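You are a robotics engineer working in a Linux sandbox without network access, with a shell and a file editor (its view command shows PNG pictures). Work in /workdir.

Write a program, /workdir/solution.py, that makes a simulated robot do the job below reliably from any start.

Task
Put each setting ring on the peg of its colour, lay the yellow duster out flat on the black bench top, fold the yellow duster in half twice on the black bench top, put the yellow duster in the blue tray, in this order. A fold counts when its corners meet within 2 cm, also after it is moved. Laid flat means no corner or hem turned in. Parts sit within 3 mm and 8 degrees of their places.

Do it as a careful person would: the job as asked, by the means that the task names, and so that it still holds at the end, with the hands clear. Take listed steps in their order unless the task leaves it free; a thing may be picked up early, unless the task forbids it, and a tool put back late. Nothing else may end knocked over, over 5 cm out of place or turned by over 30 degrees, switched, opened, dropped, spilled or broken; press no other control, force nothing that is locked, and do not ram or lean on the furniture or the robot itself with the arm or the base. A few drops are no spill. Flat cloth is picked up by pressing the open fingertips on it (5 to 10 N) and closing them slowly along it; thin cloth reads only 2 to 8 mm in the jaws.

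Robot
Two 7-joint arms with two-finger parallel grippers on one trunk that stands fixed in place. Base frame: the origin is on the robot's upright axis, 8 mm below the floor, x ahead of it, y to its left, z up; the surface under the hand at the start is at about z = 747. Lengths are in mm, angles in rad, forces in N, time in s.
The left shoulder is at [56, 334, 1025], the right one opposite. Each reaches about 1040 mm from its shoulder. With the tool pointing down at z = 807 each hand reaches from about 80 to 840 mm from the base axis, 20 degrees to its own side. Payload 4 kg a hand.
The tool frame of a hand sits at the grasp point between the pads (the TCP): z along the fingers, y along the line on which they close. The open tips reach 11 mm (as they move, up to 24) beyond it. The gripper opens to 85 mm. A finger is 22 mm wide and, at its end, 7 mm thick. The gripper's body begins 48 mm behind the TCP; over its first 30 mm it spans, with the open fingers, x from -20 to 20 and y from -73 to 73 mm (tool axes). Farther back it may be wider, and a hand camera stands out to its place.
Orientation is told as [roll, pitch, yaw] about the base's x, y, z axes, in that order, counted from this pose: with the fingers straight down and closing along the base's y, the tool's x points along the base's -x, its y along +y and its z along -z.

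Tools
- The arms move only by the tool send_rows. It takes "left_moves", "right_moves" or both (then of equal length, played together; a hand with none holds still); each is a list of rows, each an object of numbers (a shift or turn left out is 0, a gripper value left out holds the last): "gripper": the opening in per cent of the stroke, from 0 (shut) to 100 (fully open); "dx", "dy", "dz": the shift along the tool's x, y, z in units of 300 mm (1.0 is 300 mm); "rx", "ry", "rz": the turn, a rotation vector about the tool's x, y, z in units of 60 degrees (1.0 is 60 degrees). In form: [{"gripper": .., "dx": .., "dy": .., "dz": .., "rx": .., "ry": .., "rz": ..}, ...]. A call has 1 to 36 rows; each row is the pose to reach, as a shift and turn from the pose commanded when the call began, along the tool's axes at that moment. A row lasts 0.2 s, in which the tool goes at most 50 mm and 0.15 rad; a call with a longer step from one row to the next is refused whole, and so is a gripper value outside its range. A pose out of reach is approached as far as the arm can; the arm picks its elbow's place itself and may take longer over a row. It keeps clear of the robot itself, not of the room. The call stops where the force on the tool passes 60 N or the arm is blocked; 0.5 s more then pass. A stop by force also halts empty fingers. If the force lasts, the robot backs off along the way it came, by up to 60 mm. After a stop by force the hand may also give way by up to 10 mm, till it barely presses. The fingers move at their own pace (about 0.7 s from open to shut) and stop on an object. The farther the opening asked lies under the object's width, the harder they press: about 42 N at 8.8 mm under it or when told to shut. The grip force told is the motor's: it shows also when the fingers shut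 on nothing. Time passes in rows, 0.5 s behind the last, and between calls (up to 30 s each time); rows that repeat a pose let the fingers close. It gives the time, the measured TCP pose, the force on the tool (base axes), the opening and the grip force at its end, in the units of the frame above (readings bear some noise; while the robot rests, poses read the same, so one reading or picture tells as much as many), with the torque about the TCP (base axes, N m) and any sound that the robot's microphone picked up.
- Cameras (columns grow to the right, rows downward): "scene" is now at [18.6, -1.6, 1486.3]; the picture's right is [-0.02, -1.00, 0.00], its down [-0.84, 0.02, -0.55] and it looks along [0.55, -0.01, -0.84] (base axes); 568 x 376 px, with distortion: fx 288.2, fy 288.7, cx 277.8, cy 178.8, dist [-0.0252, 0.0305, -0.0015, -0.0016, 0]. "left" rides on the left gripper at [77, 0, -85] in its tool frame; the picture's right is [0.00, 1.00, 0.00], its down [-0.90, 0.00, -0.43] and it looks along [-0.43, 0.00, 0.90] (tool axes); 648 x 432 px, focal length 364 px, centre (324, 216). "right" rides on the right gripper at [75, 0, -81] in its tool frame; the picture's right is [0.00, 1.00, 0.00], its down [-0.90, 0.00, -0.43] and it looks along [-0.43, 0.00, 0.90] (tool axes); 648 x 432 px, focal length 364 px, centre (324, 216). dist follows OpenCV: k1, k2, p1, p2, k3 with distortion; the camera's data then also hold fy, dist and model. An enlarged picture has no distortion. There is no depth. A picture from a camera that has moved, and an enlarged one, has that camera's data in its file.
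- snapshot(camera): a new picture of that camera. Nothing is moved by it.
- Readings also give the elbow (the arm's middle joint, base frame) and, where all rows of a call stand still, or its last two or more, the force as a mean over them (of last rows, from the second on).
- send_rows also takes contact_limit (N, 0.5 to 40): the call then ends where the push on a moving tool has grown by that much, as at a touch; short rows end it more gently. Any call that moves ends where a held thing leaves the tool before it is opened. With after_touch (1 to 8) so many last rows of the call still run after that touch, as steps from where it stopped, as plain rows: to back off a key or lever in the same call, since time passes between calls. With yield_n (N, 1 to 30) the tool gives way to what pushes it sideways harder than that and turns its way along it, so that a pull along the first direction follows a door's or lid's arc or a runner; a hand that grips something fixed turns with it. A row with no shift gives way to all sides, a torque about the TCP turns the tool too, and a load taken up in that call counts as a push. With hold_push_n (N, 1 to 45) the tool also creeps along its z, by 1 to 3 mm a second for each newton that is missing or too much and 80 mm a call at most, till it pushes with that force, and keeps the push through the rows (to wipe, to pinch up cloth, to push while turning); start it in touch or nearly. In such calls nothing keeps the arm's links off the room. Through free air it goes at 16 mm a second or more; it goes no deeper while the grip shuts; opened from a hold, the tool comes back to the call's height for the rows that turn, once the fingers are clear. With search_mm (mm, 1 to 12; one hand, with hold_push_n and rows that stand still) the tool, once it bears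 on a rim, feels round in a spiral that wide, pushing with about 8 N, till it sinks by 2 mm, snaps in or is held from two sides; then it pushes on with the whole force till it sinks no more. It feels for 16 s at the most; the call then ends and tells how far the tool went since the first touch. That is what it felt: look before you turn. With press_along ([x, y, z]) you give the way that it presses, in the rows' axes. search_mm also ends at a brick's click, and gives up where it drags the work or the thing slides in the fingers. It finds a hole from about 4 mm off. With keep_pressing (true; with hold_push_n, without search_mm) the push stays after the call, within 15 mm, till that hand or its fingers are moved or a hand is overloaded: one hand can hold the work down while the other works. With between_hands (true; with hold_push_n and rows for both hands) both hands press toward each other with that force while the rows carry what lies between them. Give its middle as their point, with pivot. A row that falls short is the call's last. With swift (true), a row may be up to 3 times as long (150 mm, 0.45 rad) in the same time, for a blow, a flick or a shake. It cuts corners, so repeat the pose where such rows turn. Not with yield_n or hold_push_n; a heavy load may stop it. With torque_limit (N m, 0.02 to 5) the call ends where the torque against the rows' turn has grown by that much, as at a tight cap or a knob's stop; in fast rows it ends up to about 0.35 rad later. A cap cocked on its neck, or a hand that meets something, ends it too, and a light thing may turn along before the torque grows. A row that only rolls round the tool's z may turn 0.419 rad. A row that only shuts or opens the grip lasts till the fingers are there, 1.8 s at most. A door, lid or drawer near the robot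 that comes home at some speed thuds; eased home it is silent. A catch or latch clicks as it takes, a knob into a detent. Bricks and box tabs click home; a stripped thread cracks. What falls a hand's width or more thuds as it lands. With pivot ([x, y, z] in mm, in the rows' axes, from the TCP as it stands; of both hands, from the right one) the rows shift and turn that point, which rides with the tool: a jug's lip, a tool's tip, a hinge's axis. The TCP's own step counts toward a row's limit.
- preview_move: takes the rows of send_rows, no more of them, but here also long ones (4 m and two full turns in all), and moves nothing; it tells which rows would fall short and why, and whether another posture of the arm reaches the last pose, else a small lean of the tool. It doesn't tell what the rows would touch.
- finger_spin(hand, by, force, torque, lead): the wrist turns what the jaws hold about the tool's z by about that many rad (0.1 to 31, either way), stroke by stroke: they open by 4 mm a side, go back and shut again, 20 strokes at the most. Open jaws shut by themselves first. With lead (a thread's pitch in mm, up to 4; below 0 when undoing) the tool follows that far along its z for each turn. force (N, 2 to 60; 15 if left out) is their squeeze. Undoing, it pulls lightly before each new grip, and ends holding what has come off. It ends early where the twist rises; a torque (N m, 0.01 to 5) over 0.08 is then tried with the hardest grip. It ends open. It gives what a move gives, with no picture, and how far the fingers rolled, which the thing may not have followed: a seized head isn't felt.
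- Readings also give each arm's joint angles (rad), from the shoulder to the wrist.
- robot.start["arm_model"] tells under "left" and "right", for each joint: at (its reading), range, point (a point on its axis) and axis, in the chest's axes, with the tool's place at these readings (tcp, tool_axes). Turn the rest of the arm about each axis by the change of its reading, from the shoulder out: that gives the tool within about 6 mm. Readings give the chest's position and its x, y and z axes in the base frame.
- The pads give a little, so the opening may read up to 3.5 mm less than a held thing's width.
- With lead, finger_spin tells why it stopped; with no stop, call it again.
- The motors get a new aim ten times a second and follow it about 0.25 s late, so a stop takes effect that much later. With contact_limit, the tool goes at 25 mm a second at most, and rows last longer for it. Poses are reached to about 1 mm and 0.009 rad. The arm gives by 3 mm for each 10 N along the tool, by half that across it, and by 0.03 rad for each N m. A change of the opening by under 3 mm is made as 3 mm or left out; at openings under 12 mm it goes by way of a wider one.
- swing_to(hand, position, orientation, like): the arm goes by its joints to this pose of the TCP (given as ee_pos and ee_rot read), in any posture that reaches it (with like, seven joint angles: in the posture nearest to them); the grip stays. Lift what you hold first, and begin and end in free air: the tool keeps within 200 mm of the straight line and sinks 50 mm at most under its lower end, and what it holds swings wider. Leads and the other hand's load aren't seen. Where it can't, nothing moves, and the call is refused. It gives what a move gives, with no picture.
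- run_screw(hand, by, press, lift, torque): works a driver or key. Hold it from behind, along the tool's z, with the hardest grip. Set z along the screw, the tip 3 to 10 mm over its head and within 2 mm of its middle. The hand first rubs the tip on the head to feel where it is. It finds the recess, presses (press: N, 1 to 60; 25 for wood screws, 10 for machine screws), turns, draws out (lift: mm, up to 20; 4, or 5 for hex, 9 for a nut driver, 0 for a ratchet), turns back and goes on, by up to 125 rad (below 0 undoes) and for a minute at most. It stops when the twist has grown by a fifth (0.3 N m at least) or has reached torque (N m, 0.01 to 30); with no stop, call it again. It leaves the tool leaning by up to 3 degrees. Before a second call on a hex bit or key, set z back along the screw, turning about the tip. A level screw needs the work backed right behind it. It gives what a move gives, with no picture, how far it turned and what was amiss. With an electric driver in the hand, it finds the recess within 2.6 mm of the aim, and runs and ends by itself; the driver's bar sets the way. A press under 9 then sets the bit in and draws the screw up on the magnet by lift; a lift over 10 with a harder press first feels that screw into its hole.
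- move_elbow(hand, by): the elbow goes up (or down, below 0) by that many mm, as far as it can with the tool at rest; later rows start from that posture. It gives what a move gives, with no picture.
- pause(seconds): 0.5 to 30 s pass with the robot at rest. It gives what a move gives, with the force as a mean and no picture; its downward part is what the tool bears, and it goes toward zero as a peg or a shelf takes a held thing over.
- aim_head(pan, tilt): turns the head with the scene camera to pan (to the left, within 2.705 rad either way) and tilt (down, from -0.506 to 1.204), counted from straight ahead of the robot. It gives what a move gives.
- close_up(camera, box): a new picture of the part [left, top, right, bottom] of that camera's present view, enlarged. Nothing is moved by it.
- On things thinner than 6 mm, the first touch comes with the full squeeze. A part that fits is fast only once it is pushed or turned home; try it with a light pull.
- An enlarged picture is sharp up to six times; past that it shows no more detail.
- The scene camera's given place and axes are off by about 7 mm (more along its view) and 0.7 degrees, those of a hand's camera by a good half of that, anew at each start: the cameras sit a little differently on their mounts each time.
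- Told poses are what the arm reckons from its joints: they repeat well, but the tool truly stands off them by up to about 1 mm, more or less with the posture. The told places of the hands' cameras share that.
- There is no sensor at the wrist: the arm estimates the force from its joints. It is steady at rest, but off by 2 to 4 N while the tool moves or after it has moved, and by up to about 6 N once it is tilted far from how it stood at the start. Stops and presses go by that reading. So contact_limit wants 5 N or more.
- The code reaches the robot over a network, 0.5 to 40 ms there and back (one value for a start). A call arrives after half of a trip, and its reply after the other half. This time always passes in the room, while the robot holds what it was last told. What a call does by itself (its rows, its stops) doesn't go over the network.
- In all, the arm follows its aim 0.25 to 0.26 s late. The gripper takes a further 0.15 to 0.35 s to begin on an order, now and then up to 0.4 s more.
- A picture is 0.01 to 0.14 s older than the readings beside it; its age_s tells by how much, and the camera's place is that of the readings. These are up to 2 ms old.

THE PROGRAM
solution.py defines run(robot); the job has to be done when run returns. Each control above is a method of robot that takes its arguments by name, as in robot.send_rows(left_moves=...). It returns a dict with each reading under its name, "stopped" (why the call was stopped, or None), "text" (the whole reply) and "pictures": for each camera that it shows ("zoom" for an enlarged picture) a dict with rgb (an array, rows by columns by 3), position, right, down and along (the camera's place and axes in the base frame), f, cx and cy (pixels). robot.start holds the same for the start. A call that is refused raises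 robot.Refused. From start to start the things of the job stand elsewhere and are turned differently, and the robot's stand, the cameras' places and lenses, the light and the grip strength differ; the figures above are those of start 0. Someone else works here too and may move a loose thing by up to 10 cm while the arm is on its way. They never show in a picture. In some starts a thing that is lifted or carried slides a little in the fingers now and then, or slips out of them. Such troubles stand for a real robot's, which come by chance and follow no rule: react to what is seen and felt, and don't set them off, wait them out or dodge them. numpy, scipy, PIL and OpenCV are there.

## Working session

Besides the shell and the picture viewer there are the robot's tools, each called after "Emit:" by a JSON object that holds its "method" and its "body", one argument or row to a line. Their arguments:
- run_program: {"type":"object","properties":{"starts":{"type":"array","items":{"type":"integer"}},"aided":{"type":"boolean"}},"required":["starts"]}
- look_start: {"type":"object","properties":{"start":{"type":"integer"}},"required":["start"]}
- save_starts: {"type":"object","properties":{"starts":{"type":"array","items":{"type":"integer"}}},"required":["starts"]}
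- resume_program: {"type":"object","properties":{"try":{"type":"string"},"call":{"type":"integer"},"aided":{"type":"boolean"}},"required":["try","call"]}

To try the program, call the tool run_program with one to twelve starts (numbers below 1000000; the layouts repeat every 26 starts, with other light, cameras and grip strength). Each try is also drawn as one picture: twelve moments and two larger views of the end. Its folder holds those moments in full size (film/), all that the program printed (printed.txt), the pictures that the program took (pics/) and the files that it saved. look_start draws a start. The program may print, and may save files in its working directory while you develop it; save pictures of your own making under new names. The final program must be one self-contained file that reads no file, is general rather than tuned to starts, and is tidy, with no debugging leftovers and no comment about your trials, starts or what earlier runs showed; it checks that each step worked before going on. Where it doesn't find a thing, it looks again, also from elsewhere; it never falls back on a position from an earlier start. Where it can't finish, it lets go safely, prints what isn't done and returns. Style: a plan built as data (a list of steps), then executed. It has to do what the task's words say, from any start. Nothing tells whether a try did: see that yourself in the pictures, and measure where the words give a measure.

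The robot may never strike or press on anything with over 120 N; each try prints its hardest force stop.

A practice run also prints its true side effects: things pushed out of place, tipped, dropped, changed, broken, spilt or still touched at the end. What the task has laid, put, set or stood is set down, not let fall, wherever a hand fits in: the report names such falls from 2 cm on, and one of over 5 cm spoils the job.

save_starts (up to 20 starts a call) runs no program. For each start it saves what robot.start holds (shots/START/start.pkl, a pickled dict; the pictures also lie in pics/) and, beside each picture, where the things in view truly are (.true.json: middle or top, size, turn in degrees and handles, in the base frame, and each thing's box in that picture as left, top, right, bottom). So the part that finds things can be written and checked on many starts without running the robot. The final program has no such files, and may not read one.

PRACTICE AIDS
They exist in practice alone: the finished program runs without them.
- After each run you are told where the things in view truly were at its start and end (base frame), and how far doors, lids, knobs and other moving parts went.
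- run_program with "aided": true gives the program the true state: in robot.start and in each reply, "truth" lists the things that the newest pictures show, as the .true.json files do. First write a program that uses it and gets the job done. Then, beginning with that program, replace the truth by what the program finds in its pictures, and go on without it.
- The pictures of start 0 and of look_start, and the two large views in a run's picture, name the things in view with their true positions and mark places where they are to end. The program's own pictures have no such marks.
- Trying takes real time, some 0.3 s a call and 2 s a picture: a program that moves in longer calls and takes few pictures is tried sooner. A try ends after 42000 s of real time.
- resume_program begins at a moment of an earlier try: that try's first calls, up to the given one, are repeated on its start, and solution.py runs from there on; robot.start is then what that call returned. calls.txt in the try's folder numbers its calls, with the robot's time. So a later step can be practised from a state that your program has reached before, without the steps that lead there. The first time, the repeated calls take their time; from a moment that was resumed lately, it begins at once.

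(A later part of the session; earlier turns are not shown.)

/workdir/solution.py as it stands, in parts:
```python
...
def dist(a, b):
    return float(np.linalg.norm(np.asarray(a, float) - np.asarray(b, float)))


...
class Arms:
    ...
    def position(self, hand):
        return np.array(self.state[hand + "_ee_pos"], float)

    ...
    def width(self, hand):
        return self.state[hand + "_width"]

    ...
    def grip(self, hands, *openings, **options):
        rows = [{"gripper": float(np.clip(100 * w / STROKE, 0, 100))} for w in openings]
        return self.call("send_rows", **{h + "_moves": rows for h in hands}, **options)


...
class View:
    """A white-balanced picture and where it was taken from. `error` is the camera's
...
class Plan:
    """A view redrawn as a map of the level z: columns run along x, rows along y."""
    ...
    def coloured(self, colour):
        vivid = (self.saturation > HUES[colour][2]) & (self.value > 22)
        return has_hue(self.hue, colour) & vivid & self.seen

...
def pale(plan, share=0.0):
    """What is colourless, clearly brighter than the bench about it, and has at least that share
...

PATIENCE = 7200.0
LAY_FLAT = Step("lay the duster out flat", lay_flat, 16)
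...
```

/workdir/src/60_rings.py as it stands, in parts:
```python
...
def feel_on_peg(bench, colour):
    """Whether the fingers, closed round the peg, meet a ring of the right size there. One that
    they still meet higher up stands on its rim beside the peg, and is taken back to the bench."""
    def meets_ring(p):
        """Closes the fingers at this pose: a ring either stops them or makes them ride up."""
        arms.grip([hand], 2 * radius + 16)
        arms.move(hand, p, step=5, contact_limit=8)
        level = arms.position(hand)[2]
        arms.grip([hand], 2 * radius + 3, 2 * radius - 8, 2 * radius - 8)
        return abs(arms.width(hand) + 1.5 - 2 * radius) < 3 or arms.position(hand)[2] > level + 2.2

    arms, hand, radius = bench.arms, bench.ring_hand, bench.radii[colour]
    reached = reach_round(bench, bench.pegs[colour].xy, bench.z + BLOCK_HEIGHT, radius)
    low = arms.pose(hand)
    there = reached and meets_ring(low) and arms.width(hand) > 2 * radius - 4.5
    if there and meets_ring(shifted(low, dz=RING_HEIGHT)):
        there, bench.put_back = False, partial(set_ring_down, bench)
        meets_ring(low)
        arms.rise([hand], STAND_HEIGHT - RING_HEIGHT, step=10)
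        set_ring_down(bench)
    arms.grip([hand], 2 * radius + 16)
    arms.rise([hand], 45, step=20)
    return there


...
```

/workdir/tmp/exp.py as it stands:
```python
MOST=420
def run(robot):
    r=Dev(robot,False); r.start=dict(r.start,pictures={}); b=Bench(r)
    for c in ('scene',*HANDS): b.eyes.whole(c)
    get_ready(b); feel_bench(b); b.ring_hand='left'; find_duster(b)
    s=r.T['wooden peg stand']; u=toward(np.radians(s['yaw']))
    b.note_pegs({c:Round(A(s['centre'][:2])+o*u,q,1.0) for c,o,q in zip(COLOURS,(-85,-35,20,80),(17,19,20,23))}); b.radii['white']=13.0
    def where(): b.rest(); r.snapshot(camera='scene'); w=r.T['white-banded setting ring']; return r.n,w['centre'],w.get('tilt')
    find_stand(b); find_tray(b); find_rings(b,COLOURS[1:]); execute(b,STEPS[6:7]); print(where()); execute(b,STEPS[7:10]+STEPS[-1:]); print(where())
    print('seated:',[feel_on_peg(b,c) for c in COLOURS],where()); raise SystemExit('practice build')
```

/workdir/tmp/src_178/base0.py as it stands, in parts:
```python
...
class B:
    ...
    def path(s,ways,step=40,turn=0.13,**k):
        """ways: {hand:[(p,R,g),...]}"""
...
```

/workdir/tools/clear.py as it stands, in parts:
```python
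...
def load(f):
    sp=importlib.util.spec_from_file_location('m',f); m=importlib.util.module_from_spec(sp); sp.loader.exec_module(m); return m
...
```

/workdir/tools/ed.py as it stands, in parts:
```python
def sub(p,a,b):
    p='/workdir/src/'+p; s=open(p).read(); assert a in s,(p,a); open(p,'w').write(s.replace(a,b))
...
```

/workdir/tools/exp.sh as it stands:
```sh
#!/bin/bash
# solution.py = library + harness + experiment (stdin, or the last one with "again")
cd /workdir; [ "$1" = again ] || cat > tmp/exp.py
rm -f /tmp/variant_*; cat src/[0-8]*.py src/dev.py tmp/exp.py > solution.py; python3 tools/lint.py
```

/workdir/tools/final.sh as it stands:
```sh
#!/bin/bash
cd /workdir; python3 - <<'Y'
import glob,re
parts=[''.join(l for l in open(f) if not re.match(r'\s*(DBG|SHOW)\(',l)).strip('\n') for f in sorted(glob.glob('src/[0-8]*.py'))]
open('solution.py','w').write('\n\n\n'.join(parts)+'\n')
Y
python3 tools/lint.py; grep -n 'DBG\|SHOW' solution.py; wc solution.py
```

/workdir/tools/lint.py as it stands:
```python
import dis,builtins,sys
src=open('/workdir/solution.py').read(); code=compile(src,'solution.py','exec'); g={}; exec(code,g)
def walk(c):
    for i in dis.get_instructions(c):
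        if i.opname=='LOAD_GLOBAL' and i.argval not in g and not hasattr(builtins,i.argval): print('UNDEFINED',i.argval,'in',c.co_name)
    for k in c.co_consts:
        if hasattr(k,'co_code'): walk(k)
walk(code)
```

View /workdir/tmp/m.png

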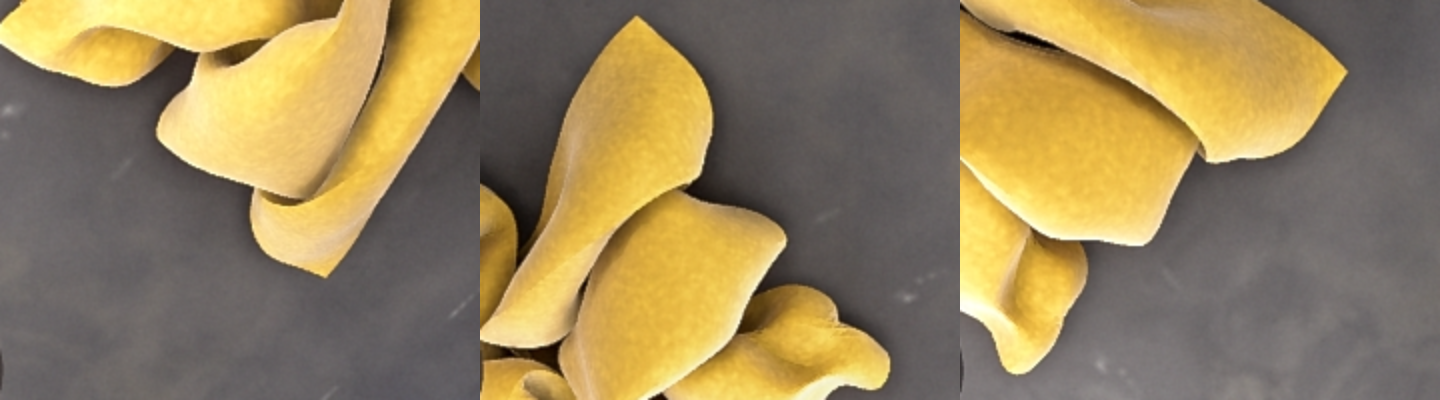

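```bash
cd /workdir && export PYTHONPATH=$PYTHONPATH:tools:. && python3 - <<'E'
import cv2,numpy as np,json
ims=[cv2.resize(cv2.imread(f'runs/184_start331/pics/{n}_left.png')[156:276,254:394],None,fx=3.3,fy=3.3) for n in (208,210,212)]
cv2.imwrite('tmp/m.png',np.hstack(ims))
for n in (208,210,212): print(json.load(open(f'runs/184_start331/pics/{n}_left.json')))
E
grep -h "stray" runs/*/log.txt | cut -c1-150 | awk '{print}' | tail -50; grep -l stray runs/*/log.txt; grep -n "def seat" -A8 src/30_views.py; grep -n "def length_and_width" -B8 -A8 src/10_head.py; grep -n "def axes_of" -B12 -A22 src/20_arms.py
```

```text
{'position': [581.2, 272.6, 946.0], 'right': [0.9241, -0.3536, 0.1451], 'down': [-0.3813, -0.825, 0.417], 'along': [-0.0278, -0.4407, -0.8972], 'f': 364.2, 'cx': 324.0, 'cy': 216.0, 'age_s': 0.039}
{'position': [521.3, 86.6, 945.9], 'right': [-0.9633, 0.2237, -0.1483], 'down': [0.1454, 0.8995, 0.4123], 'along': [0.2257, 0.3755, -0.8989], 'f': 364.2, 'cx': 324.0, 'cy': 216.0, 'age_s': 0.052}
{'position': [636.3, 153.7, 957.5], 'right': [-0.2887, -0.9574, 0.0028], 'down': [-0.9172, 0.2774, 0.2858], 'along': [-0.2745, 0.0799, -0.9582], 'f': 364.2, 'cx': 324.0, 'cy': 216.0, 'age_s': 0.056}
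#57   strayed 4.08
#75   strayed 4.08
#91   strayed 16.33
#106   strayed 0.0
#126   strayed 0.0
#141   strayed 0.0
#153   strayed 0.0
#168   strayed 0.0
#172   strayed 0.0
#174   strayed 0.0
#176   strayed 0.0
#178   strayed 0.0
#40   strayed 0.0
#50   strayed 0.0
#72   strayed 0.0
#89   strayed 0.0
#99   strayed 44.9
#113   strayed 0.0
#130   strayed 4.08
#144   strayed 0.0
#156   strayed 0.0
#171   strayed 0.0
#175   strayed 0.0
#177   strayed 0.0
#179   strayed 0.0
#181   strayed 0.0
#40   strayed 0.0
#57   strayed 2.04
#73   strayed 53.06
#85   strayed 0.0
#99   strayed 10.2
#111   strayed 0.0
#125   strayed 0.0
#141   strayed 0.0
#157   strayed 4.08
#169   strayed 0.0
#185   strayed 0.0
#199   strayed 0.0
#211   strayed 0.0
#118 stray [422.9 377.2] [33.2 15.2] 154.24 [422.9 376. ] [422.6 378.3] [424.8 377.2]
#132 stray [517.1 274.4] [30.1 14.9] 63.87 [515.8 275.5] [517.1 274.4] [520.1 273.5]
#136 stray [515.8 277.3] [31.3 15.2] 67.08 [514.3 278.3] [515.8 277.3] [517.8 276.5]
#105 stray [346.7  25.8] [26.7 14.7] 303.59 [346.7  28.1] [344.4  25.8] [347.9  24.3]
#131 stray [569.4 177.6] [34.1 32.7] 128.94 [569.6 177.6] [565.1 177.2] [569.4 182.4]
#150 stray [569.2 177.1] [33.2 32.4] 129.44 [569.6 173.8] [564.9 177.1] [569.2 182.3]
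#162 stray [568.9 178.1] [35.  32.9] 128.69 [569.3 174.3] [564.4 178.1] [568.9 183. ]
#256 stray [569.4 177.7] [33.8 32.8] 128.82 [569.4 177.7] [566.  177.1] [569.6 182.8]
#290 stray [568.6 177. ] [33.3 32.7] 129.75 [569.7 173.9] [565.3 177. ] [568.6 183. ]
#302 stray [569.4 177.3] [36.4 33.1] 129.09 [569.9 172.9] [565.1 177.3] [569.4 183.1]
#396 stray [569.3 177.5] [33.4 32.6] 129.0 [569.5 177.5] [565.2 177.1] [569.3 182.6]
runs/040_start0/log.txt
runs/040_start15/log.txt
runs/040_start4/log.txt
runs/040_start5/log.txt
runs/041_start13/log.txt
runs/041_start15/log.txt
runs/041_start26/log.txt
runs/041_start27/log.txt
runs/041_start31/log.txt
runs/041_start35/log.txt
runs/041_start4/log.txt
runs/041_start8/log.txt
runs/043_start31/log.txt
runs/044_start26/log.txt
runs/045_start26/log.txt
runs/046_start26/log.txt
runs/047_start26/log.txt
runs/048_start26/log.txt
runs/049_start26/log.txt
runs/050_start27/log.txt
runs/050_start28/log.txt
runs/050_start29/log.txt
runs/050_start32/log.txt
runs/050_start33/log.txt
runs/050_start34/log.txt
runs/050_start39/log.txt
runs/050_start41/log.txt
runs/051_start33/log.txt
runs/052_start33/log.txt
runs/053_start33/log.txt
runs/054_start26/log.txt
runs/055_start26/log.txt
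runs/056_start26/log.txt
runs/057_start26/log.txt
runs/058_start26/log.txt
runs/059_start26/log.txt
runs/060_start26/log.txt
runs/061_start26/log.txt
runs/062_start26/log.txt
runs/063_start26/log.txt
runs/064_start26/log.txt
runs/065_start27/log.txt
runs/065_start28/log.txt
runs/065_start29/log.txt
runs/065_start30/log.txt
runs/065_start32/log.txt
runs/065_start34/log.txt
runs/065_start36/log.txt
runs/065_start39/log.txt
runs/066_start32/log.txt
runs/067_start32/log.txt
runs/068_start32/log.txt
runs/069_start32/log.txt
runs/070_start32/log.txt
runs/071_start26/log.txt
runs/072_start34/log.txt
runs/073_start27/log.txt
runs/073_start29/log.txt
runs/073_start33/log.txt
runs/073_start35/log.txt
runs/073_start36/log.txt
runs/073_start38/log.txt
runs/073_start39/log.txt
runs/073_start40/log.txt
runs/074_start27/log.txt
runs/074_start52/log.txt
runs/074_start53/log.txt
runs/074_start54/log.txt
runs/074_start56/log.txt
runs/074_start57/log.txt
runs/074_start58/log.txt
runs/074_start60/log.txt
runs/074_start63/log.txt
runs/074_start67/log.txt
runs/075_start57/log.txt
runs/076_start57/log.txt
runs/077_start67/log.txt
runs/078_start55/log.txt
runs/078_start59/log.txt
runs/078_start61/log.txt
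runs/078_start62/log.txt
runs/078_start64/log.txt
runs/078_start65/log.txt
runs/078_start66/log.txt
runs/078_start67/log.txt
runs/078_start79/log.txt
runs/078_start84/log.txt
runs/079_start66/log.txt
runs/081_start66/log.txt
runs/082_start66/log.txt
runs/083_start66/log.txt
runs/084_start66/log.txt
runs/085_start66/log.txt
runs/086_start66/log.txt
runs/087_start66/log.txt
runs/088_start79/log.txt
runs/089_start105/log.txt
runs/089_start78/log.txt
runs/089_start80/log.txt
runs/089_start82/log.txt
runs/089_start83/log.txt
runs/089_start86/log.txt
runs/089_start89/log.txt
runs/089_start91/log.txt
runs/089_start92/log.txt
runs/089_start93/log.txt
runs/090_start86/log.txt
runs/091_start86/log.txt
runs/092_start86/log.txt
runs/093_start86/log.txt
runs/094_start66/log.txt
runs/095_start86/log.txt
runs/096_start86/log.txt
runs/097_start86/log.txt
runs/098_start86/log.txt
runs/099_start86/log.txt
runs/100_start86/log.txt
runs/123_start104/log.txt
runs/123_start106/log.txt
runs/123_start107/log.txt
runs/123_start108/log.txt
runs/123_start109/log.txt
runs/123_start110/log.txt
runs/123_start112/log.txt
runs/123_start113/log.txt
runs/123_start117/log.txt
runs/123_start119/log.txt
runs/135_start58/log.txt
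runs/136_start58/log.txt
runs/137_start91/log.txt
runs/138_start91/log.txt
runs/139_start58/log.txt
runs/140_start58/log.txt
runs/141_start58/log.txt
runs/142_start58/log.txt
runs/143_start130/log.txt
runs/143_start131/log.txt
runs/143_start132/log.txt
runs/143_start133/log.txt
runs/143_start134/log.txt
runs/143_start135/log.txt
runs/143_start136/log.txt
runs/143_start137/log.txt
runs/143_start138/log.txt
runs/143_start139/log.txt
runs/144_start134/log.txt
runs/145_start135/log.txt
runs/147_start134/log.txt
runs/148_start134/log.txt
runs/149_start131/log.txt
runs/149_start132/log.txt
runs/149_start133/log.txt
runs/149_start134/log.txt
runs/149_start140/log.txt
runs/149_start141/log.txt
runs/149_start142/log.txt
runs/149_start143/log.txt
runs/149_start144/log.txt
runs/149_start145/log.txt
runs/149_start161/log.txt
runs/149_start162/log.txt
runs/150_start135/log.txt
runs/151_start135/log.txt
runs/152_start131/log.txt
runs/153_start156/log.txt
runs/153_start157/log.txt
runs/153_start158/log.txt
runs/153_start159/log.txt
runs/153_start160/log.txt
runs/153_start163/log.txt
runs/153_start164/log.txt
runs/153_start165/log.txt
runs/153_start166/log.txt
runs/153_start167/log.txt
runs/153_start169/log.txt
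runs/153_start171/log.txt
runs/154_start166/log.txt
runs/155_start166/log.txt
runs/156_start166/log.txt
runs/160_start197/log.txt
runs/161_start197/log.txt
runs/169_start142/log.txt
runs/170_start197/log.txt
runs/171_start208/log.txt
runs/171_start209/log.txt
runs/171_start210/log.txt
runs/171_start211/log.txt
runs/171_start212/log.txt
runs/171_start213/log.txt
runs/171_start214/log.txt
runs/171_start216/log.txt
runs/171_start217/log.txt
runs/171_start218/log.txt
runs/171_start219/log.txt
runs/171_start222/log.txt
runs/177_start277/log.txt
runs/177_start303/log.txt
runs/177_start329/log.txt
runs/177_start355/log.txt
runs/177_start381/log.txt
runs/177_start407/log.txt
runs/177_start433/log.txt
runs/177_start459/log.txt
runs/177_start485/log.txt
runs/178_start260/log.txt
runs/178_start263/log.txt
runs/178_start276/log.txt
runs/178_start302/log.txt
runs/178_start355/log.txt
runs/178_start381/log.txt
runs/178_start433/log.txt
runs/178_start459/log.txt
runs/180_start43/log.txt
runs/181_start304/log.txt
runs/181_start330/log.txt
runs/181_start333/log.txt
runs/184_start331/log.txt
150:    def seat(self, hand):
151-        """A hand camera's place and its line of sight, in the tool's axes."""
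152-        origin, view = self.last[hand]
153-        return view.mount.T @ (view.place - origin), view.mount.T @ view.axes[:, 2]
154-
155-    def calibrate(self, camera, misfit, unknowns=()):
156-        """Sets the camera's error, and returns the unknowns, that make misfit(unknowns) least."""
157-        error = self.errors[camera]
158-        usual = np.repeat([7.0, 0.012] if camera == "scene" else [4.0, 0.007], 3)
94-
95-
96-def box_round(points):
97-    """The corners of the smallest rectangle round the points, anticlockwise."""
98-    corners = cv2.boxPoints(cv2.minAreaRect(np.asarray(points, np.float32))).astype(float)
99-    return corners[np.argsort([heading(c) for c in corners - corners.mean(axis=0)])]
100-
101-
102:def length_and_width(box):
103-    """The sides of a rectangle as vectors, the longer first."""
104-    return sorted((box[1] - box[0], box[2] - box[1]), key=np.linalg.norm, reverse=True)
105-
106-
107-def gap(outlines, points):
108-    """The least distance from the points to the outlines; below 0 if one lies within."""
109-    return min((-cv2.pointPolygonTest(np.float32(outline), (float(x), float(y)), True)
110-                for outline in outlines for x, y in np.reshape(points, (-1, 2))), default=1e3)
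1-
2-# ---------------------------------------------------------------------------------------------
3-# Moving the arms
4-# ---------------------------------------------------------------------------------------------
5-
6-def pose(xy, z, yaw, lean=(0.0, 0.0)):
7-    """A tool pose as six numbers. The yaw is not wrapped, so that it tells the wrist's winding;
8-    lean is the way (base x, y) in which the hand's body tips from the vertical, in rad."""
9-    return np.array([xy[0], xy[1], z, yaw, lean[0], lean[1]], float)
10-
11-
12:def axes_of(p):
13-    tip_over = Rotation.from_rotvec([-p[5], p[4], 0.0])
14-    return (tip_over * Rotation.from_euler("z", p[3])).as_matrix() @ FINGERS_DOWN
15-
16-
17-def fingers_of(p):
18-    """The way in which the fingers point."""
19-    lean = np.hypot(p[4], p[5])
20-    return -np.array([*(p[4:] * np.sinc(lean / np.pi)), np.cos(lean)])
21-
22-
23-def tip_of(p):
24-    return p[:3] + TIP * fingers_of(p)
25-
26-
27-def tip_pose(xy, z, yaw, lean=(0.0, 0.0)):
28-    """The pose that has the shut fingertips at xy, z."""
29-    p = pose(xy, z, yaw, lean)
30-    p[:3] -= TIP * fingers_of(p)
31-    return p
32-
33-
34-def shifted(p, dxy=(0.0, 0.0), dz=0.0):
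```

View /workdir/tmp/m.png

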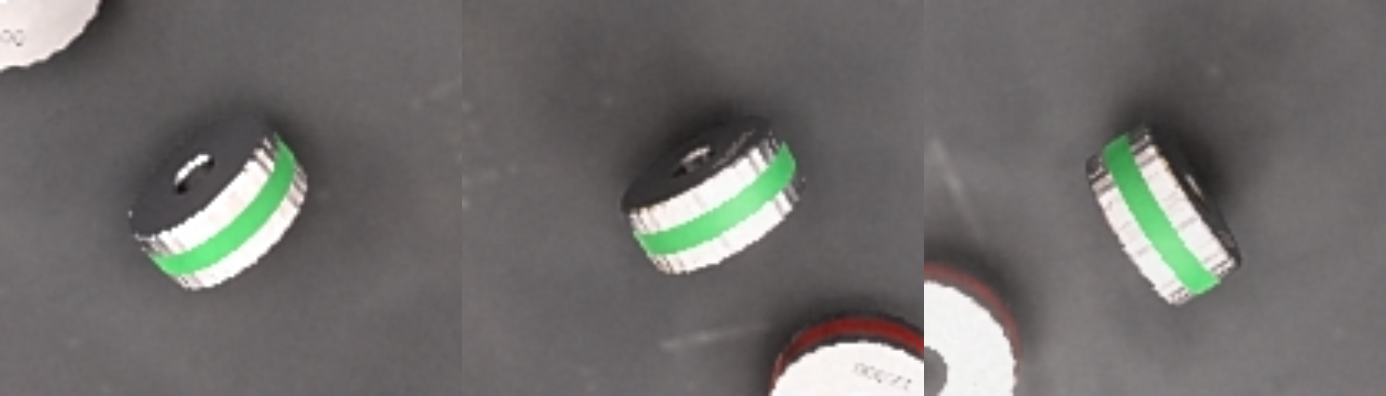

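```bash
cd /workdir && export PYTHONPATH=$PYTHONPATH:tools:. && cat > tmp/st.py <<'E'
import cv2,numpy as np,json,sys
from solution import *
def load(run,n):
    d=json.load(open(f'runs/{run}/pics/{n}.json')); d['rgb']=cv2.imread(f'runs/{run}/pics/{n}.png')[:,:,::-1]
    return View(d,np.eye(3),np.zeros(6),85)
if __name__=='__main__':
    rows=[]
    for n in (208,210,212):
        p=Plan(load('184_start331',f'{n}_left'),(572,175),50,738+24,3)
        im=np.uint8(np.clip(p.rgb,0,255))[:,:,::-1]
        ms=[cv2.cvtColor(np.uint8(255*(pale(p,s)|p.coloured('green'))),cv2.COLOR_GRAY2BGR) for s in (0,0.5)]
        q=Plan(p.view,(572,175),50,738+24,3); dim=q.rgb.min(axis=2)
        ms.append(cv2.cvtColor(np.uint8(255*((pale(p)&(p.value>1.25*np.median(p.value)))|p.coloured('green'))),cv2.COLOR_GRAY2BGR))
        rows.append(np.hstack([im,*ms]))
    cv2.imwrite('tmp/m.png',np.vstack(rows))
E
python3 tmp/st.py; grep -n "pale(" solution.py; grep -n " stray " runs/1[3-8]*/log.txt | cut -c1-130
```

```text
535:def pale(plan, share=0.0):
549:        mask = pale(plan) & (plan.saturation < 0.13) if colour == "white" else plan.coloured(colour)
579:        whole = ndimage.binary_fill_holes(pale(plan, share))
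1150:    odd = pale(plan) | (block & plan.seen & (plan.saturation < 0.17))
runs/143_start131/log.txt:130:#111 stray [352.9 323.1] [30.2 17.9] 303.2
runs/143_start131/log.txt:210:#187 stray [337.9 339.6] [30.2 16.7] 325.36
runs/143_start131/log.txt:292:#265 stray [329.2 351.7] [32.  19.1] 340.25
runs/143_start131/log.txt:372:#341 stray [317.6 370. ] [32.7 17.4] 361.84
runs/143_start131/log.txt:452:#417 stray [307.5 389. ] [32.9 16.9] 383.12
runs/143_start131/log.txt:534:#495 stray [296.  408.3] [32.9 17.1] 405.55
runs/152_start131/log.txt:51:#49 stray [865.1 133. ] [36.1 35.8] 111.36
runs/152_start131/log.txt:60:#57 stray [617.  333.8] [30.4 30.2] 206.92
runs/152_start131/log.txt:68:#64 stray [353.5 323.7] [30.2 17.2] 302.61
runs/160_start197/log.txt:43:#37 stray [729.7 219.6] [28.3 18.3] -26.96 [729.7 219.6] [770.  186.3] [720.2 227.2]
runs/160_start197/log.txt:92:#85 stray [776.8 370.1] [29.  28.3] 116.25 [775.7 372.7] [777.8 367.4]
runs/160_start197/log.txt:100:#92 stray [631.1 249.5] [26.4 14.8] 72.98 [631.6 253.2] [626.6 247. ] [631.1 249.5]
runs/161_start197/log.txt:42:#36 stray [724.  225.4] [28.  19.4] -17.35 [727.  222.7] [721.  228.1]
runs/161_start197/log.txt:91:#84 stray [635.3 247.6] [25.8 16.3] 69.91 [635.3 253.4] [634.7 244.6] [636.6 247.6]
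runs/170_start197/log.txt:42:#36 stray [724.  224.8] [27.9 18.3] -18.59 [727.4 221.4] [720.6 228.2]
runs/170_start197/log.txt:91:#84 stray [634.9 248.6] [25.7 15.9] 69.94 [634.3 253.3] [634.9 245.8] [635.7 248.6]
runs/180_start43/log.txt:142:#118 stray [422.9 377.2] [33.2 15.2] 154.24 [422.9 376. ] [422.6 378.3] [424.8 377.2]
runs/181_start304/log.txt:161:#132 stray [517.1 274.4] [30.1 14.9] 63.87 [515.8 275.5] [517.1 274.4] [520.1 273.5]
runs/181_start330/log.txt:160:#136 stray [515.8 277.3] [31.3 15.2] 67.08 [514.3 278.3] [515.8 277.3] [517.8 276.5]
runs/181_start333/log.txt:122:#105 stray [346.7  25.8] [26.7 14.7] 303.59 [346.7  28.1] [344.4  25.8] [347.9  24.3]
runs/184_start331/log.txt:146:#131 stray [569.4 177.6] [34.1 32.7] 128.94 [569.6 177.6] [565.1 177.2] [569.4 182.4]
runs/184_start331/log.txt:166:#150 stray [569.2 177.1] [33.2 32.4] 129.44 [569.6 173.8] [564.9 177.1] [569.2 182.3]
runs/184_start331/log.txt:179:#162 stray [568.9 178.1] [35.  32.9] 128.69 [569.3 174.3] [564.4 178.1] [568.9 183. ]
runs/184_start331/log.txt:277:#256 stray [569.4 177.7] [33.8 32.8] 128.82 [569.4 177.7] [566.  177.1] [569.6 182.8]
runs/184_start331/log.txt:312:#290 stray [568.6 177. ] [33.3 32.7] 129.75 [569.7 173.9] [565.3 177. ] [568.6 183. ]
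runs/184_start331/log.txt:325:#302 stray [569.4 177.3] [36.4 33.1] 129.09 [569.9 172.9] [565.1 177.3] [569.4 183.1]
runs/184_start331/log.txt:423:#396 stray [569.3 177.5] [33.4 32.6] 129.0 [569.5 177.5] [565.2 177.1] [569.3 182.6]
```

View /workdir/tmp/m.png

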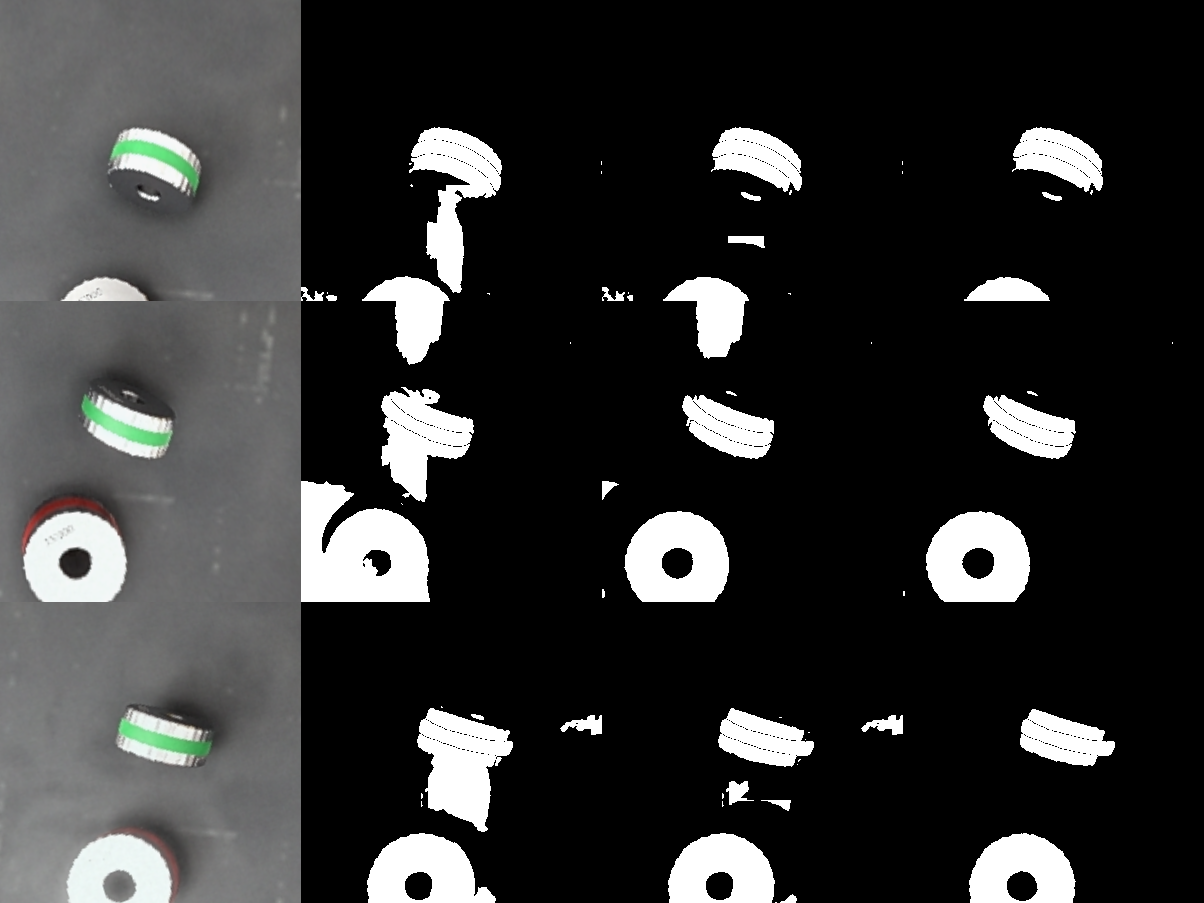

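```bash
cd /workdir && export PYTHONPATH=$PYTHONPATH:tools:. && python3 - <<'E'
from ed import *
sub('60_rings.py','''    odd = pale(plan) | (block & plan.seen & (plan.saturation < 0.17))
''','''    grey = plan.seen & (plan.saturation < 0.17)
    bright = plan.value > 1.25 * np.percentile(plan.value[plan.seen & ~block], 30)
    odd = (pale(plan) & bright) | (block & grey)
''')
sub('60_rings.py','''        """Closes the fingers at this pose: a ring either stops them or makes them ride up."""
''','''        """Closes the fingers at this pose: a ring stops them, or they slide up and off its rim."""
''')
sub('60_rings.py','''        arms.grip([hand], 2 * radius + 3, 2 * radius - 8, 2 * radius - 8)
        return abs(arms.width(hand) + 1.5 - 2 * radius) < 3 or arms.position(hand)[2] > level + 2.2
''','''        slid = arms.grip([hand], 2 * radius + 3, 2 * radius - 8, 2 * radius - 8)["stopped"]
        return bool(slid) or arms.position(hand)[2] > level + 1.5 or arms.width(hand) > 2 * radius - 5
''')
sub('60_rings.py','''meets_ring(low) and arms.width(hand) > 2 * radius - 4.5''','''meets_ring(low) and abs(arms.width(hand) + 1.5 - 2 * radius) < 3''')
E
tools/final.sh; cp solution.py tmp/final_g.py
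cat > tmp/st2.py <<'E'
import sys,glob; sys.path.insert(0,'tmp')
from st import *
rows=[]
for run,n,xy,col in (('184_start331',212,(569,177),'green'),('180_start43',118,(423,377),'green'),('181_start304',132,(517,274),'blue'),('181_start330',136,(516,277),'blue'),('181_start333',105,(347,26),'white'),('143_start131',111,(353,323),'green')):
    fs=[f for f in sorted(glob.glob(f'runs/{run}/pics/*.png')) if ('left' in f or 'right' in f) and n-4<=int(f.split('/')[-1][:3])<=n]
    row=[]
    for f in fs[-3:]:
        p=Plan(load(run,f.split('/')[-1][:-4]),xy,50,742+24,1.5)
        im=np.uint8(np.clip(p.rgb,0,255))[:,:,::-1]
        c=p.coloured('green')|p.coloured('blue')|p.coloured('red')
        br=p.value>1.25*np.percentile(p.value[p.seen],30)
        row+=[im,*[cv2.cvtColor(np.uint8(255*(m|c)),cv2.COLOR_GRAY2BGR) for m in (pale(p),pale(p)&br)]]
    while len(row)<9: row.append(np.zeros((151,151,3),np.uint8))
    rows.append(np.hstack(row))
cv2.imwrite('tmp/m.png',np.vstack(rows))
E
python3 tmp/st2.py
```

```text
 2040 11486 95723 solution.py
Traceback (most recent call last):
  File "/workdir/tmp/st2.py", line 11, in <module>
    br=p.value>1.25*np.percentile(p.value[p.seen],30)
                    ~~~~~~~~~~~~~^^^^^^^^^^^^^^^^^^^^
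    return _quantile_unchecked(
        a, q, axis, out, overwrite_input, method, keepdims, weights)
    return _ureduce(a,
                    func=_quantile_ureduce_func,
    ...<5 lines>...
                    overwrite_input=overwrite_input,
                    method=method)
    r = func(a, **kwargs)
    result = _quantile(arr,
                       quantiles=q,
    ...<2 lines>...
                       out=out,
                       weights=wgt)
    slices_having_nans = np.isnan(arr[-1, ...])
                                  ~~~^^^^^^^^^
IndexError: index -1 is out of bounds for axis 0 with size 0
```

View /workdir/tmp/m.png

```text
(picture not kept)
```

```bash
cd /workdir && export PYTHONPATH=$PYTHONPATH:tools:. && python3 - <<'E'
from ed import *
sub('60_rings.py','''    grey = plan.seen & (plan.saturation < 0.17)
    bright = plan.value > 1.25 * np.percentile(plan.value[plan.seen & ~block], 30)
    odd = (pale(plan) & bright) | (block & grey)
''','''    bright = plan.value > 1.25 * np.percentile(plan.value, 30)
    odd = (pale(plan) & bright) | (block & plan.seen & (plan.saturation < 0.17))
''')
E
tools/final.sh; cp solution.py tmp/final_g.py
cat > tmp/st2.py <<'E'
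import sys,glob; sys.path.insert(0,'tmp')
from st import *
rows=[]
for run,xy in (('184_start331',(569,177)),('180_start43',(423,377)),('181_start304',(517,274)),('181_start330',(516,277)),('181_start333',(347,26)),('143_start131',(353,323)),('170_start197',(724,225)),('170_start197',(635,248))):
    fs=[]
    for f in sorted(glob.glob(f'runs/{run}/pics/*t.json')):
        d=json.load(open(f)); P,a=np.array(d['position']),np.array(d['along']); t=(745-P[2])/a[2]
        if 190<t<270 and dist((P+t*a)[:2],xy)<22: fs.append(f)
    row=[]
    for f in fs[:3]:
        p=Plan(load(run,f.split('/')[-1][:-5]),xy,50,742+24,1.5)
        im=np.uint8(np.clip(p.rgb,0,255))[:,:,::-1]
        c=p.coloured('green')|p.coloured('blue')|p.coloured('red')
        br=p.value>1.25*np.percentile(p.value,30)
        row+=[im,*[cv2.cvtColor(np.uint8(255*(m|c)),cv2.COLOR_GRAY2BGR) for m in (pale(p),pale(p)&br)]]
    while len(row)<9: row.append(np.zeros((151,151,3),np.uint8))
    rows.append(np.hstack(row))
cv2.imwrite('tmp/m2.png',np.vstack(rows))
E
python3 tmp/st2.py
```

```text
 2039 11481 95687 solution.py
```

View /workdir/tmp/m2.png

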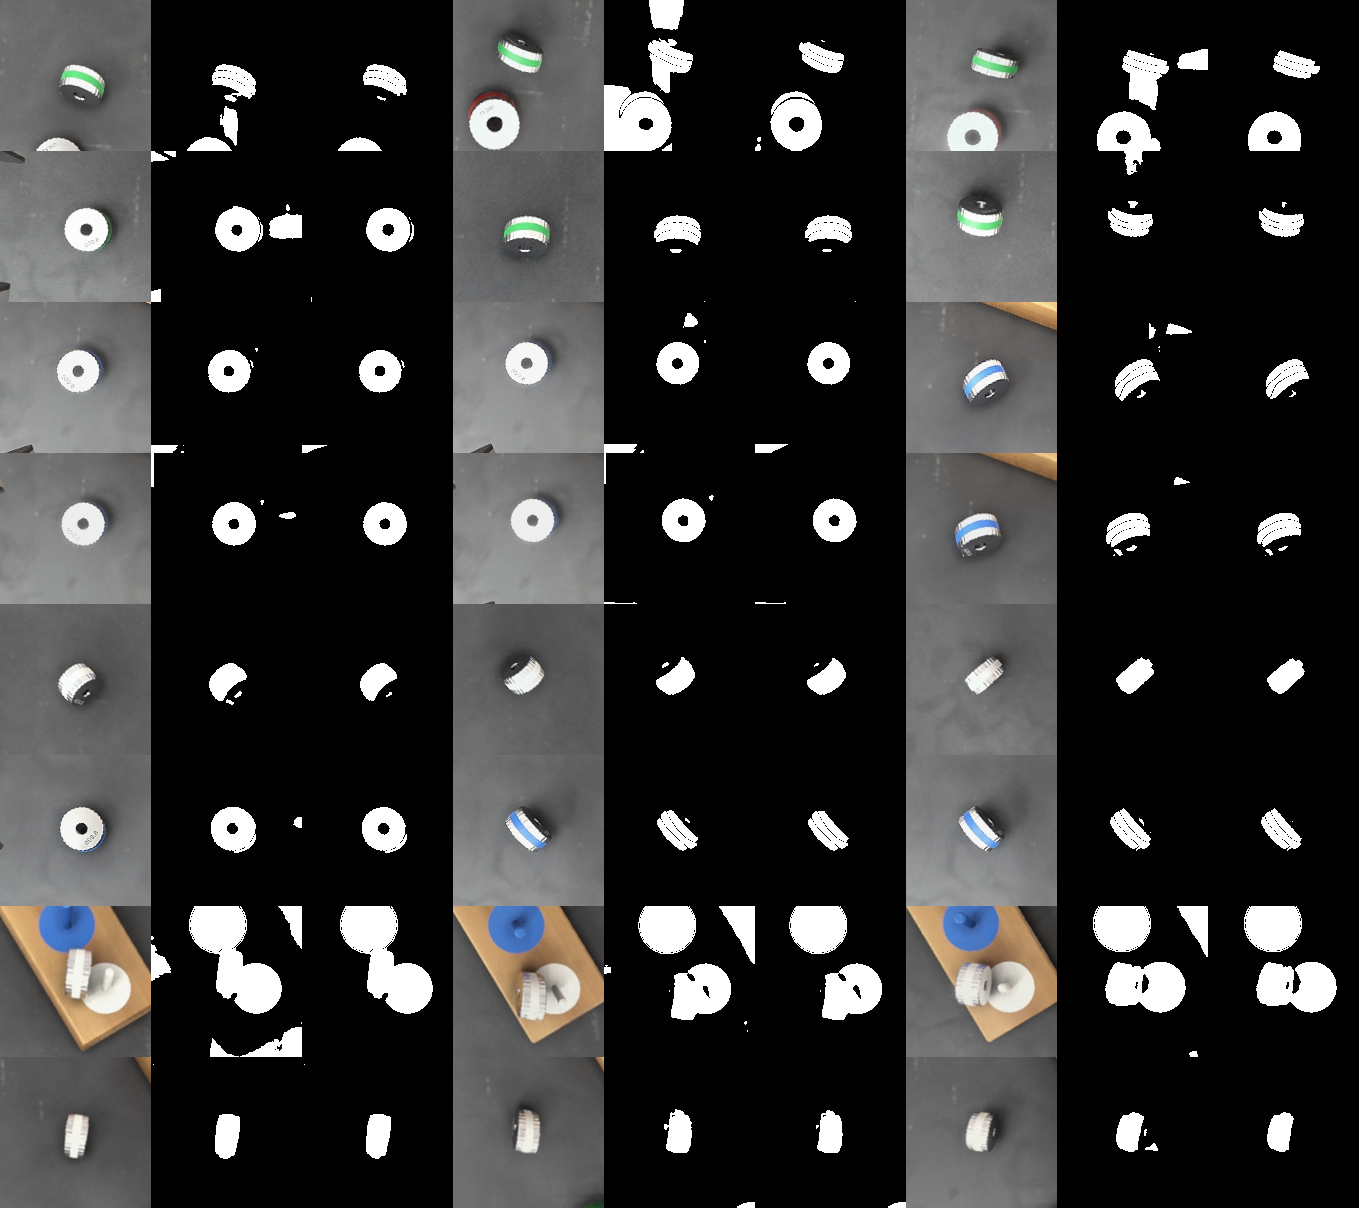

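```bash
cd /workdir && sed -i 's/MOST=420/MOST=380/' tmp/exp.py && tools/exp.sh again
```

```text
(no output)
```

Emit:
{"method": "resume_program", "body": {
  "try": "181_start331",
  "call": 48,
  "aided": true
}}

```text
start 331: the program crashed; ended at 420 s after 227 calls; force stops 0; side effects: none; picture: runs/185_start331/film.png
truly, at the start (base frame, mm): wooden peg stand middle [742.0, 303.0, 757.0], turned 170.0 degrees; white-banded setting ring middle [603.0, 168.0, 745.0], turned 58.0 degrees; blue-banded setting ring middle [608.0, 401.0, 745.0], turned -133.0 degrees; green-banded setting ring middle [433.0, 195.0, 745.0], turned -71.0 degrees; red-banded setting ring middle [552.0, 228.0, 745.0], turned -30.0 degrees; yellow duster middle [770.0, -43.0, 758.0], its own corners [[674.0, 1.0, 739.0], [684.0, -142.0, 739.0], [820.0, -24.0, 739.0], [795.0, 82.0, 739.0]], 24% lying open; black bench top top [673.0, -39.0, 738.0], turned -85.0 degrees; tray top [646.0, -402.0, 742.0], turned -108.0 degrees; blue tray middle [646.0, -402.0, 751.0], turned -108.0 degrees
truly, at the end (base frame, mm): wooden peg stand middle [742.0, 303.0, 757.0], turned 170.0 degrees; white-banded setting ring middle [826.0, 288.0, 763.0], turned 113.0 degrees; blue-banded setting ring middle [776.0, 297.0, 763.0], turned -143.0 degrees; green-banded setting ring middle [722.0, 307.0, 763.0], turned -54.0 degrees; red-banded setting ring middle [663.0, 318.0, 763.0], turned -20.0 degrees; yellow duster middle [770.0, -43.0, 758.0], its own corners [[674.0, 1.0, 739.0], [684.0, -142.0, 739.0], [820.0, -24.0, 739.0], [795.0, 82.0, 739.0]], 24% lying open; black bench top top [673.0, -39.0, 738.0], turned -85.0 degrees; tray top [646.0, -402.0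, 742.0], turned -108.0 degrees; brass thumb nut middle [362.0, 710.0, 746.0], turned -85.0 degrees; blue tray middle [646.0, -402.0, 751.0], turned -108.0 degrees
All steps are done.
(131, [826.0, 288.0, 763.0], 180)
All steps are done.
(185, [826.0, 288.0, 763.0], 180)
seated: [True, True, True, True] (227, [826.0, 288.0, 763.0], 180)
practice build
```

```bash
cd /workdir && tools/final.sh; grep '^#' runs/185_start331/log.txt | cut -c1-170
```

```text
 2039 11481 95687 solution.py
#18 TRUE 0.24 [143, 180, 108, 145, 148, 249] [[674, 1, 739], [684, -142, 739], [820, -24, 739], [795, 82, 739]]
#39 STEP put the white ring on its peg
#42 stand [220.9  66.2] [214.8  62. ] [ 0.9 -0.7]
#99 stray [655.1 209.2] [25.4 14.6] 76.76 [655.1 213.6] [654.8 207.2] [655.4 209.2]
#116 white ([621.1, 130.6], 12.78, 0.94) (0.4, 2.81, 3.09)
#119 width 25.6 [ 0.  -0.6] -0.14 0.84
#121 held [-0.3  0.2] -0.2 0.91 disc [0.7 0.1] 0.27 0.94
#126 slide [ 0.  -0.2  0.7]
#131 STEP put the blue ring on its peg
#135 blue ([606.9, 401. ], 14.74, 1.0) (0.2, 3.27, 3.1)
#138 width 29.6 [0.4 0.2] -0.11 0.93
#140 held [-0.6 -0.2] -0.41 0.88 disc [-0.4 -0.2] 0.74 0.91
#145 slide [-0.   0.4 -0.2]
#148 STEP put the green ring on its peg
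#152 green ([431.9, 195.1], 15.77, 4.58, 'green') (0.1, 2.79, 3.11)
#155 width 31.6 [0.4 0.2] -0.08 0.84
#157 held [-0.7 -0.3] -0.45 0.86 disc [-0.5  0.1] 0.81 0.92
#162 slide [0.  1.  0.2]
#165 STEP put the red ring on its peg
#169 red ([550.8, 228.5], 18.73, 6.09, 'red') (0.0, 2.94, 3.12)
#172 width 37.6 [ 0.2 -0.4] -0.06 0.82
#174 held [-0.2 -0. ] 0.05 0.83 disc [-0.1  0.5] 0.85 0.89
#176 slide [ 0.1 -0.1  0.7]
#179 STEP see that the rings are still on their pegs
#183 stand [219.8  66. ] [214.8  62. ] [ 1.3 -0.3]
```

```bash
cd /workdir && nproc; for d in runs/176_* runs/179_*; do [ -f $d/calls.txt ] && echo "$d $(tail -1 $d/calls.txt | cut -c1-60) | $(stat -c %y $d/solution.py | cut -c12-19) $(stat -c %y $d/film.png | cut -c12-19) first/last pic $(stat -c %y $d/pics/$(ls -tr $d/pics | head -1) | cut -c12-19) $(stat -c %y $d/pics/$(ls -tr $d/pics | tail -1) | cut -c12-19)"; done; diff tmp/final_c.py solution.py; grep -n "left the tool" runs/184_start331/calls.txt | cut -c1-150; sed -n '118,130p' runs/184_start331/calls.txt | cut -c1-100; ls runs | sed 's/.*start//' | sort -n | uniq | tr '\n' ' '
```

```text
2
runs/176_start16 1025 2162.5 s send_rows | 15:05:22 00:00:00 first/last pic 00:00:00 00:00:00
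runs/176_start17 2599 5737.6 s close_up | 15:05:22 00:00:00 first/last pic 00:00:00 00:00:00
runs/176_start18 473 939.4 s send_rows | 15:05:34 00:00:00 first/last pic 00:00:00 00:00:00
runs/176_start19 881 1816.6 s send_rows | 15:05:22 00:00:00 first/last pic 00:00:00 00:00:00
runs/176_start20 238 416.3 s send_rows | 15:05:32 00:00:00 first/last pic 00:00:00 00:00:00
runs/176_start21 290 505.4 s send_rows | 15:05:23 00:00:00 first/last pic 00:00:00 00:00:00
runs/176_start22 286 497.6 s send_rows | 15:05:34 00:00:00 first/last pic 00:00:00 00:00:00
runs/176_start23 253 476.4 s send_rows | 15:05:22 00:00:00 first/last pic 00:00:00 00:00:00
runs/176_start24 247 415.1 s send_rows | 15:05:34 00:00:00 first/last pic 00:00:00 00:00:00
runs/176_start25 1412 3033.6 s send_rows | 15:05:22 00:00:00 first/last pic 00:00:00 00:00:00
runs/179_start43 562 935.4 s send_rows | 21:37:25 00:00:00 first/last pic 00:00:00 00:00:00
runs/179_start47 356 673.5 s send_rows | 21:37:25 00:00:00 first/last pic 00:00:00 00:00:00
576,577c576,577
<     """The rings that lie on the bench: pale, round and with a dark bore."""
<     rings, patches = [], []
---
>     """The rings that lie on the bench, wholly in view: pale, round and with a dark bore."""
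>     rings, patches, margin = [], [], ~ndimage.binary_erosion(plan.seen, iterations=2)
583c583
<         if size > 27 or any(dist(middle, ring.xy) < 15 for ring in rings):
---
>         if size > 27 or margin[patch].any() or any(dist(middle, ring.xy) < 15 for ring in rings):
641a642,643
> STAND_VIEWS = [(0, 0, 0, 290), (1.5, -50, 0, 240), (0, -20, 60, 240), (0, -20, -60, 240), (-1.5, -50, 0, 240),
>                (0, -100, 0, 300), (1.5, 0, -60, 300), (-1.5, 0, 60, 300)]
793a796,799
> def middle_of(discs):
>     return np.mean([disc.xy for disc in discs.values()], axis=0)
> 
> 
803d808
<     middle = np.mean([disc.xy for disc in discs.values()], axis=0)
805c810,811
<     from_head = Plan(bench.eyes.close("scene", middle, z, 170), middle, 190, z, 2)
---
>     from_head = Plan(bench.eyes.close("scene", middle_of(discs), z, 170), middle_of(discs), 190, z, 2)
>     middle = middle_of({**discs, **peg_discs(from_head)})
808,809c814
<     for spin, ahead, aside, distance in ((0, 0, 0, 290), (1.5, -50, 0, 240), (0, -20, 60, 240),
<                                          (0, -20, -60, 240), (-1.5, -50, 0, 240)):
---
>     for count, (spin, ahead, aside, distance) in enumerate(STAND_VIEWS, 1):
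815c820,824
<             middle = np.mean([disc.xy for disc in discs.values()], axis=0)
---
>             middle = middle_of(discs)
>         if count >= 5 and len(radii) == len(COLOURS) and len(sightings) >= 12:
>             break
>     else:
>         raise Setback("the pegs were not seen well enough")
820,821d828
<     if len(radii) < len(COLOURS) or len(sightings) < 12:
<         raise Setback("the pegs were not seen well enough")
896a904,911
> def is_white_ring(bench, ring):
>     """Any band looks white from steeply above. So the white ring must also be of its known size,
>     and must not lie where another ring was seen."""
>     size = bench.radii.get("white", ring.radius)
>     others = [other for other, _, _ in bench.rings.values() if other.colour != "white"]
>     return abs(ring.radius - size) < 1.2 and all(dist(ring.xy, other.xy) > 15 for other in others)
> 
> 
902c917
<             if ring.colour in missing:
---
>             if ring.colour in missing and (ring.colour != "white" or is_white_ring(bench, ring)):
1083c1098,1107
<     """Whether the fingers, closed round the peg, meet a ring of the right size there."""
---
>     """Whether the fingers, closed round the peg, meet a ring of the right size there. One that
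>     they still meet higher up stands on its rim beside the peg, and is taken back to the bench."""
>     def meets_ring(p):
>         """Closes the fingers at this pose: a ring stops them, or they slide up and off its rim."""
>         arms.grip([hand], 2 * radius + 16)
>         arms.move(hand, p, step=5, contact_limit=8)
>         level = arms.position(hand)[2]
>         slid = arms.grip([hand], 2 * radius + 3, 2 * radius - 8, 2 * radius - 8)["stopped"]
>         return bool(slid) or arms.position(hand)[2] > level + 1.5 or arms.width(hand) > 2 * radius - 5
> 
1086,1088c1110,1116
<     if reached:
<         arms.grip([hand], 2 * radius + 3, 2 * radius - 8, 2 * radius - 8)
<     there = reached and abs(arms.width(hand) + 1.5 - 2 * radius) < 3
---
>     low = arms.pose(hand)
>     there = reached and meets_ring(low) and abs(arms.width(hand) + 1.5 - 2 * radius) < 3
>     if there and meets_ring(shifted(low, dz=RING_HEIGHT)):
>         there, bench.put_back = False, partial(set_ring_down, bench)
>         meets_ring(low)
>         arms.rise([hand], STAND_HEIGHT - RING_HEIGHT, step=10)
>         set_ring_down(bench)
1122c1150,1151
<     odd = pale(plan) | (block & plan.seen & (plan.saturation < 0.17))
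---
>     bright = plan.value > 1.25 * np.percentile(plan.value, 30)
>     odd = (pale(plan) & bright) | (block & plan.seen & (plan.saturation < 0.17))
1202a1232
>         bench.rest()
118 189.6 s snapshot
119 191.2 s send_rows
120 191.2 s snapshot
121 193.2 s send_rows
122 195.1 s send_rows
123 195.1 s snapshot
124 197.6 s send_rows
125 200.8 s send_rows
126 202.5 s send_rows
127 205.7 s send_rows
128 205.7 s snapshot
129 209.2 s send_rows
130 209.2 s close_up
0 1 2 3 4 5 6 7 8 13 15 16 17 18 19 20 21 22 23 24 25 26 27 28 29 30 31 32 33 34 35 36 38 39 40 41 43 47 52 53 54 55 56 57 58 59 60 61 62 63 64 65 66 67 78 79 80 82 83 84 86 89 91 92 93 104 105 106 107 108 109 110 112 113 117 119 130 131 132 133 134 135 136 137 138 139 140 141 142 143 144 145 156 157 158 159 160 161 162 163 164 165 166 167 169 171 182 183 184 185 186 187 188 189 190 194 195 197 208 209 210 211 212 213 214 216 217 218 219 222 237 260 263 276 277 302 303 304 305 306 308 309 310 311 328 329 330 331 333 335 337 355 381 407 433 459 485 
```

```bash
cd /workdir && tools/final.sh && cp solution.py tmp/final_g.py && sed -i 's/^PATIENCE = 7200.0/PATIENCE = 1700.0/' solution.py && diff tmp/final_g.py solution.py
```

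```text
 2039 11481 95687 solution.py
1983c1983
< PATIENCE = 7200.0
---
> PATIENCE = 1700.0
```

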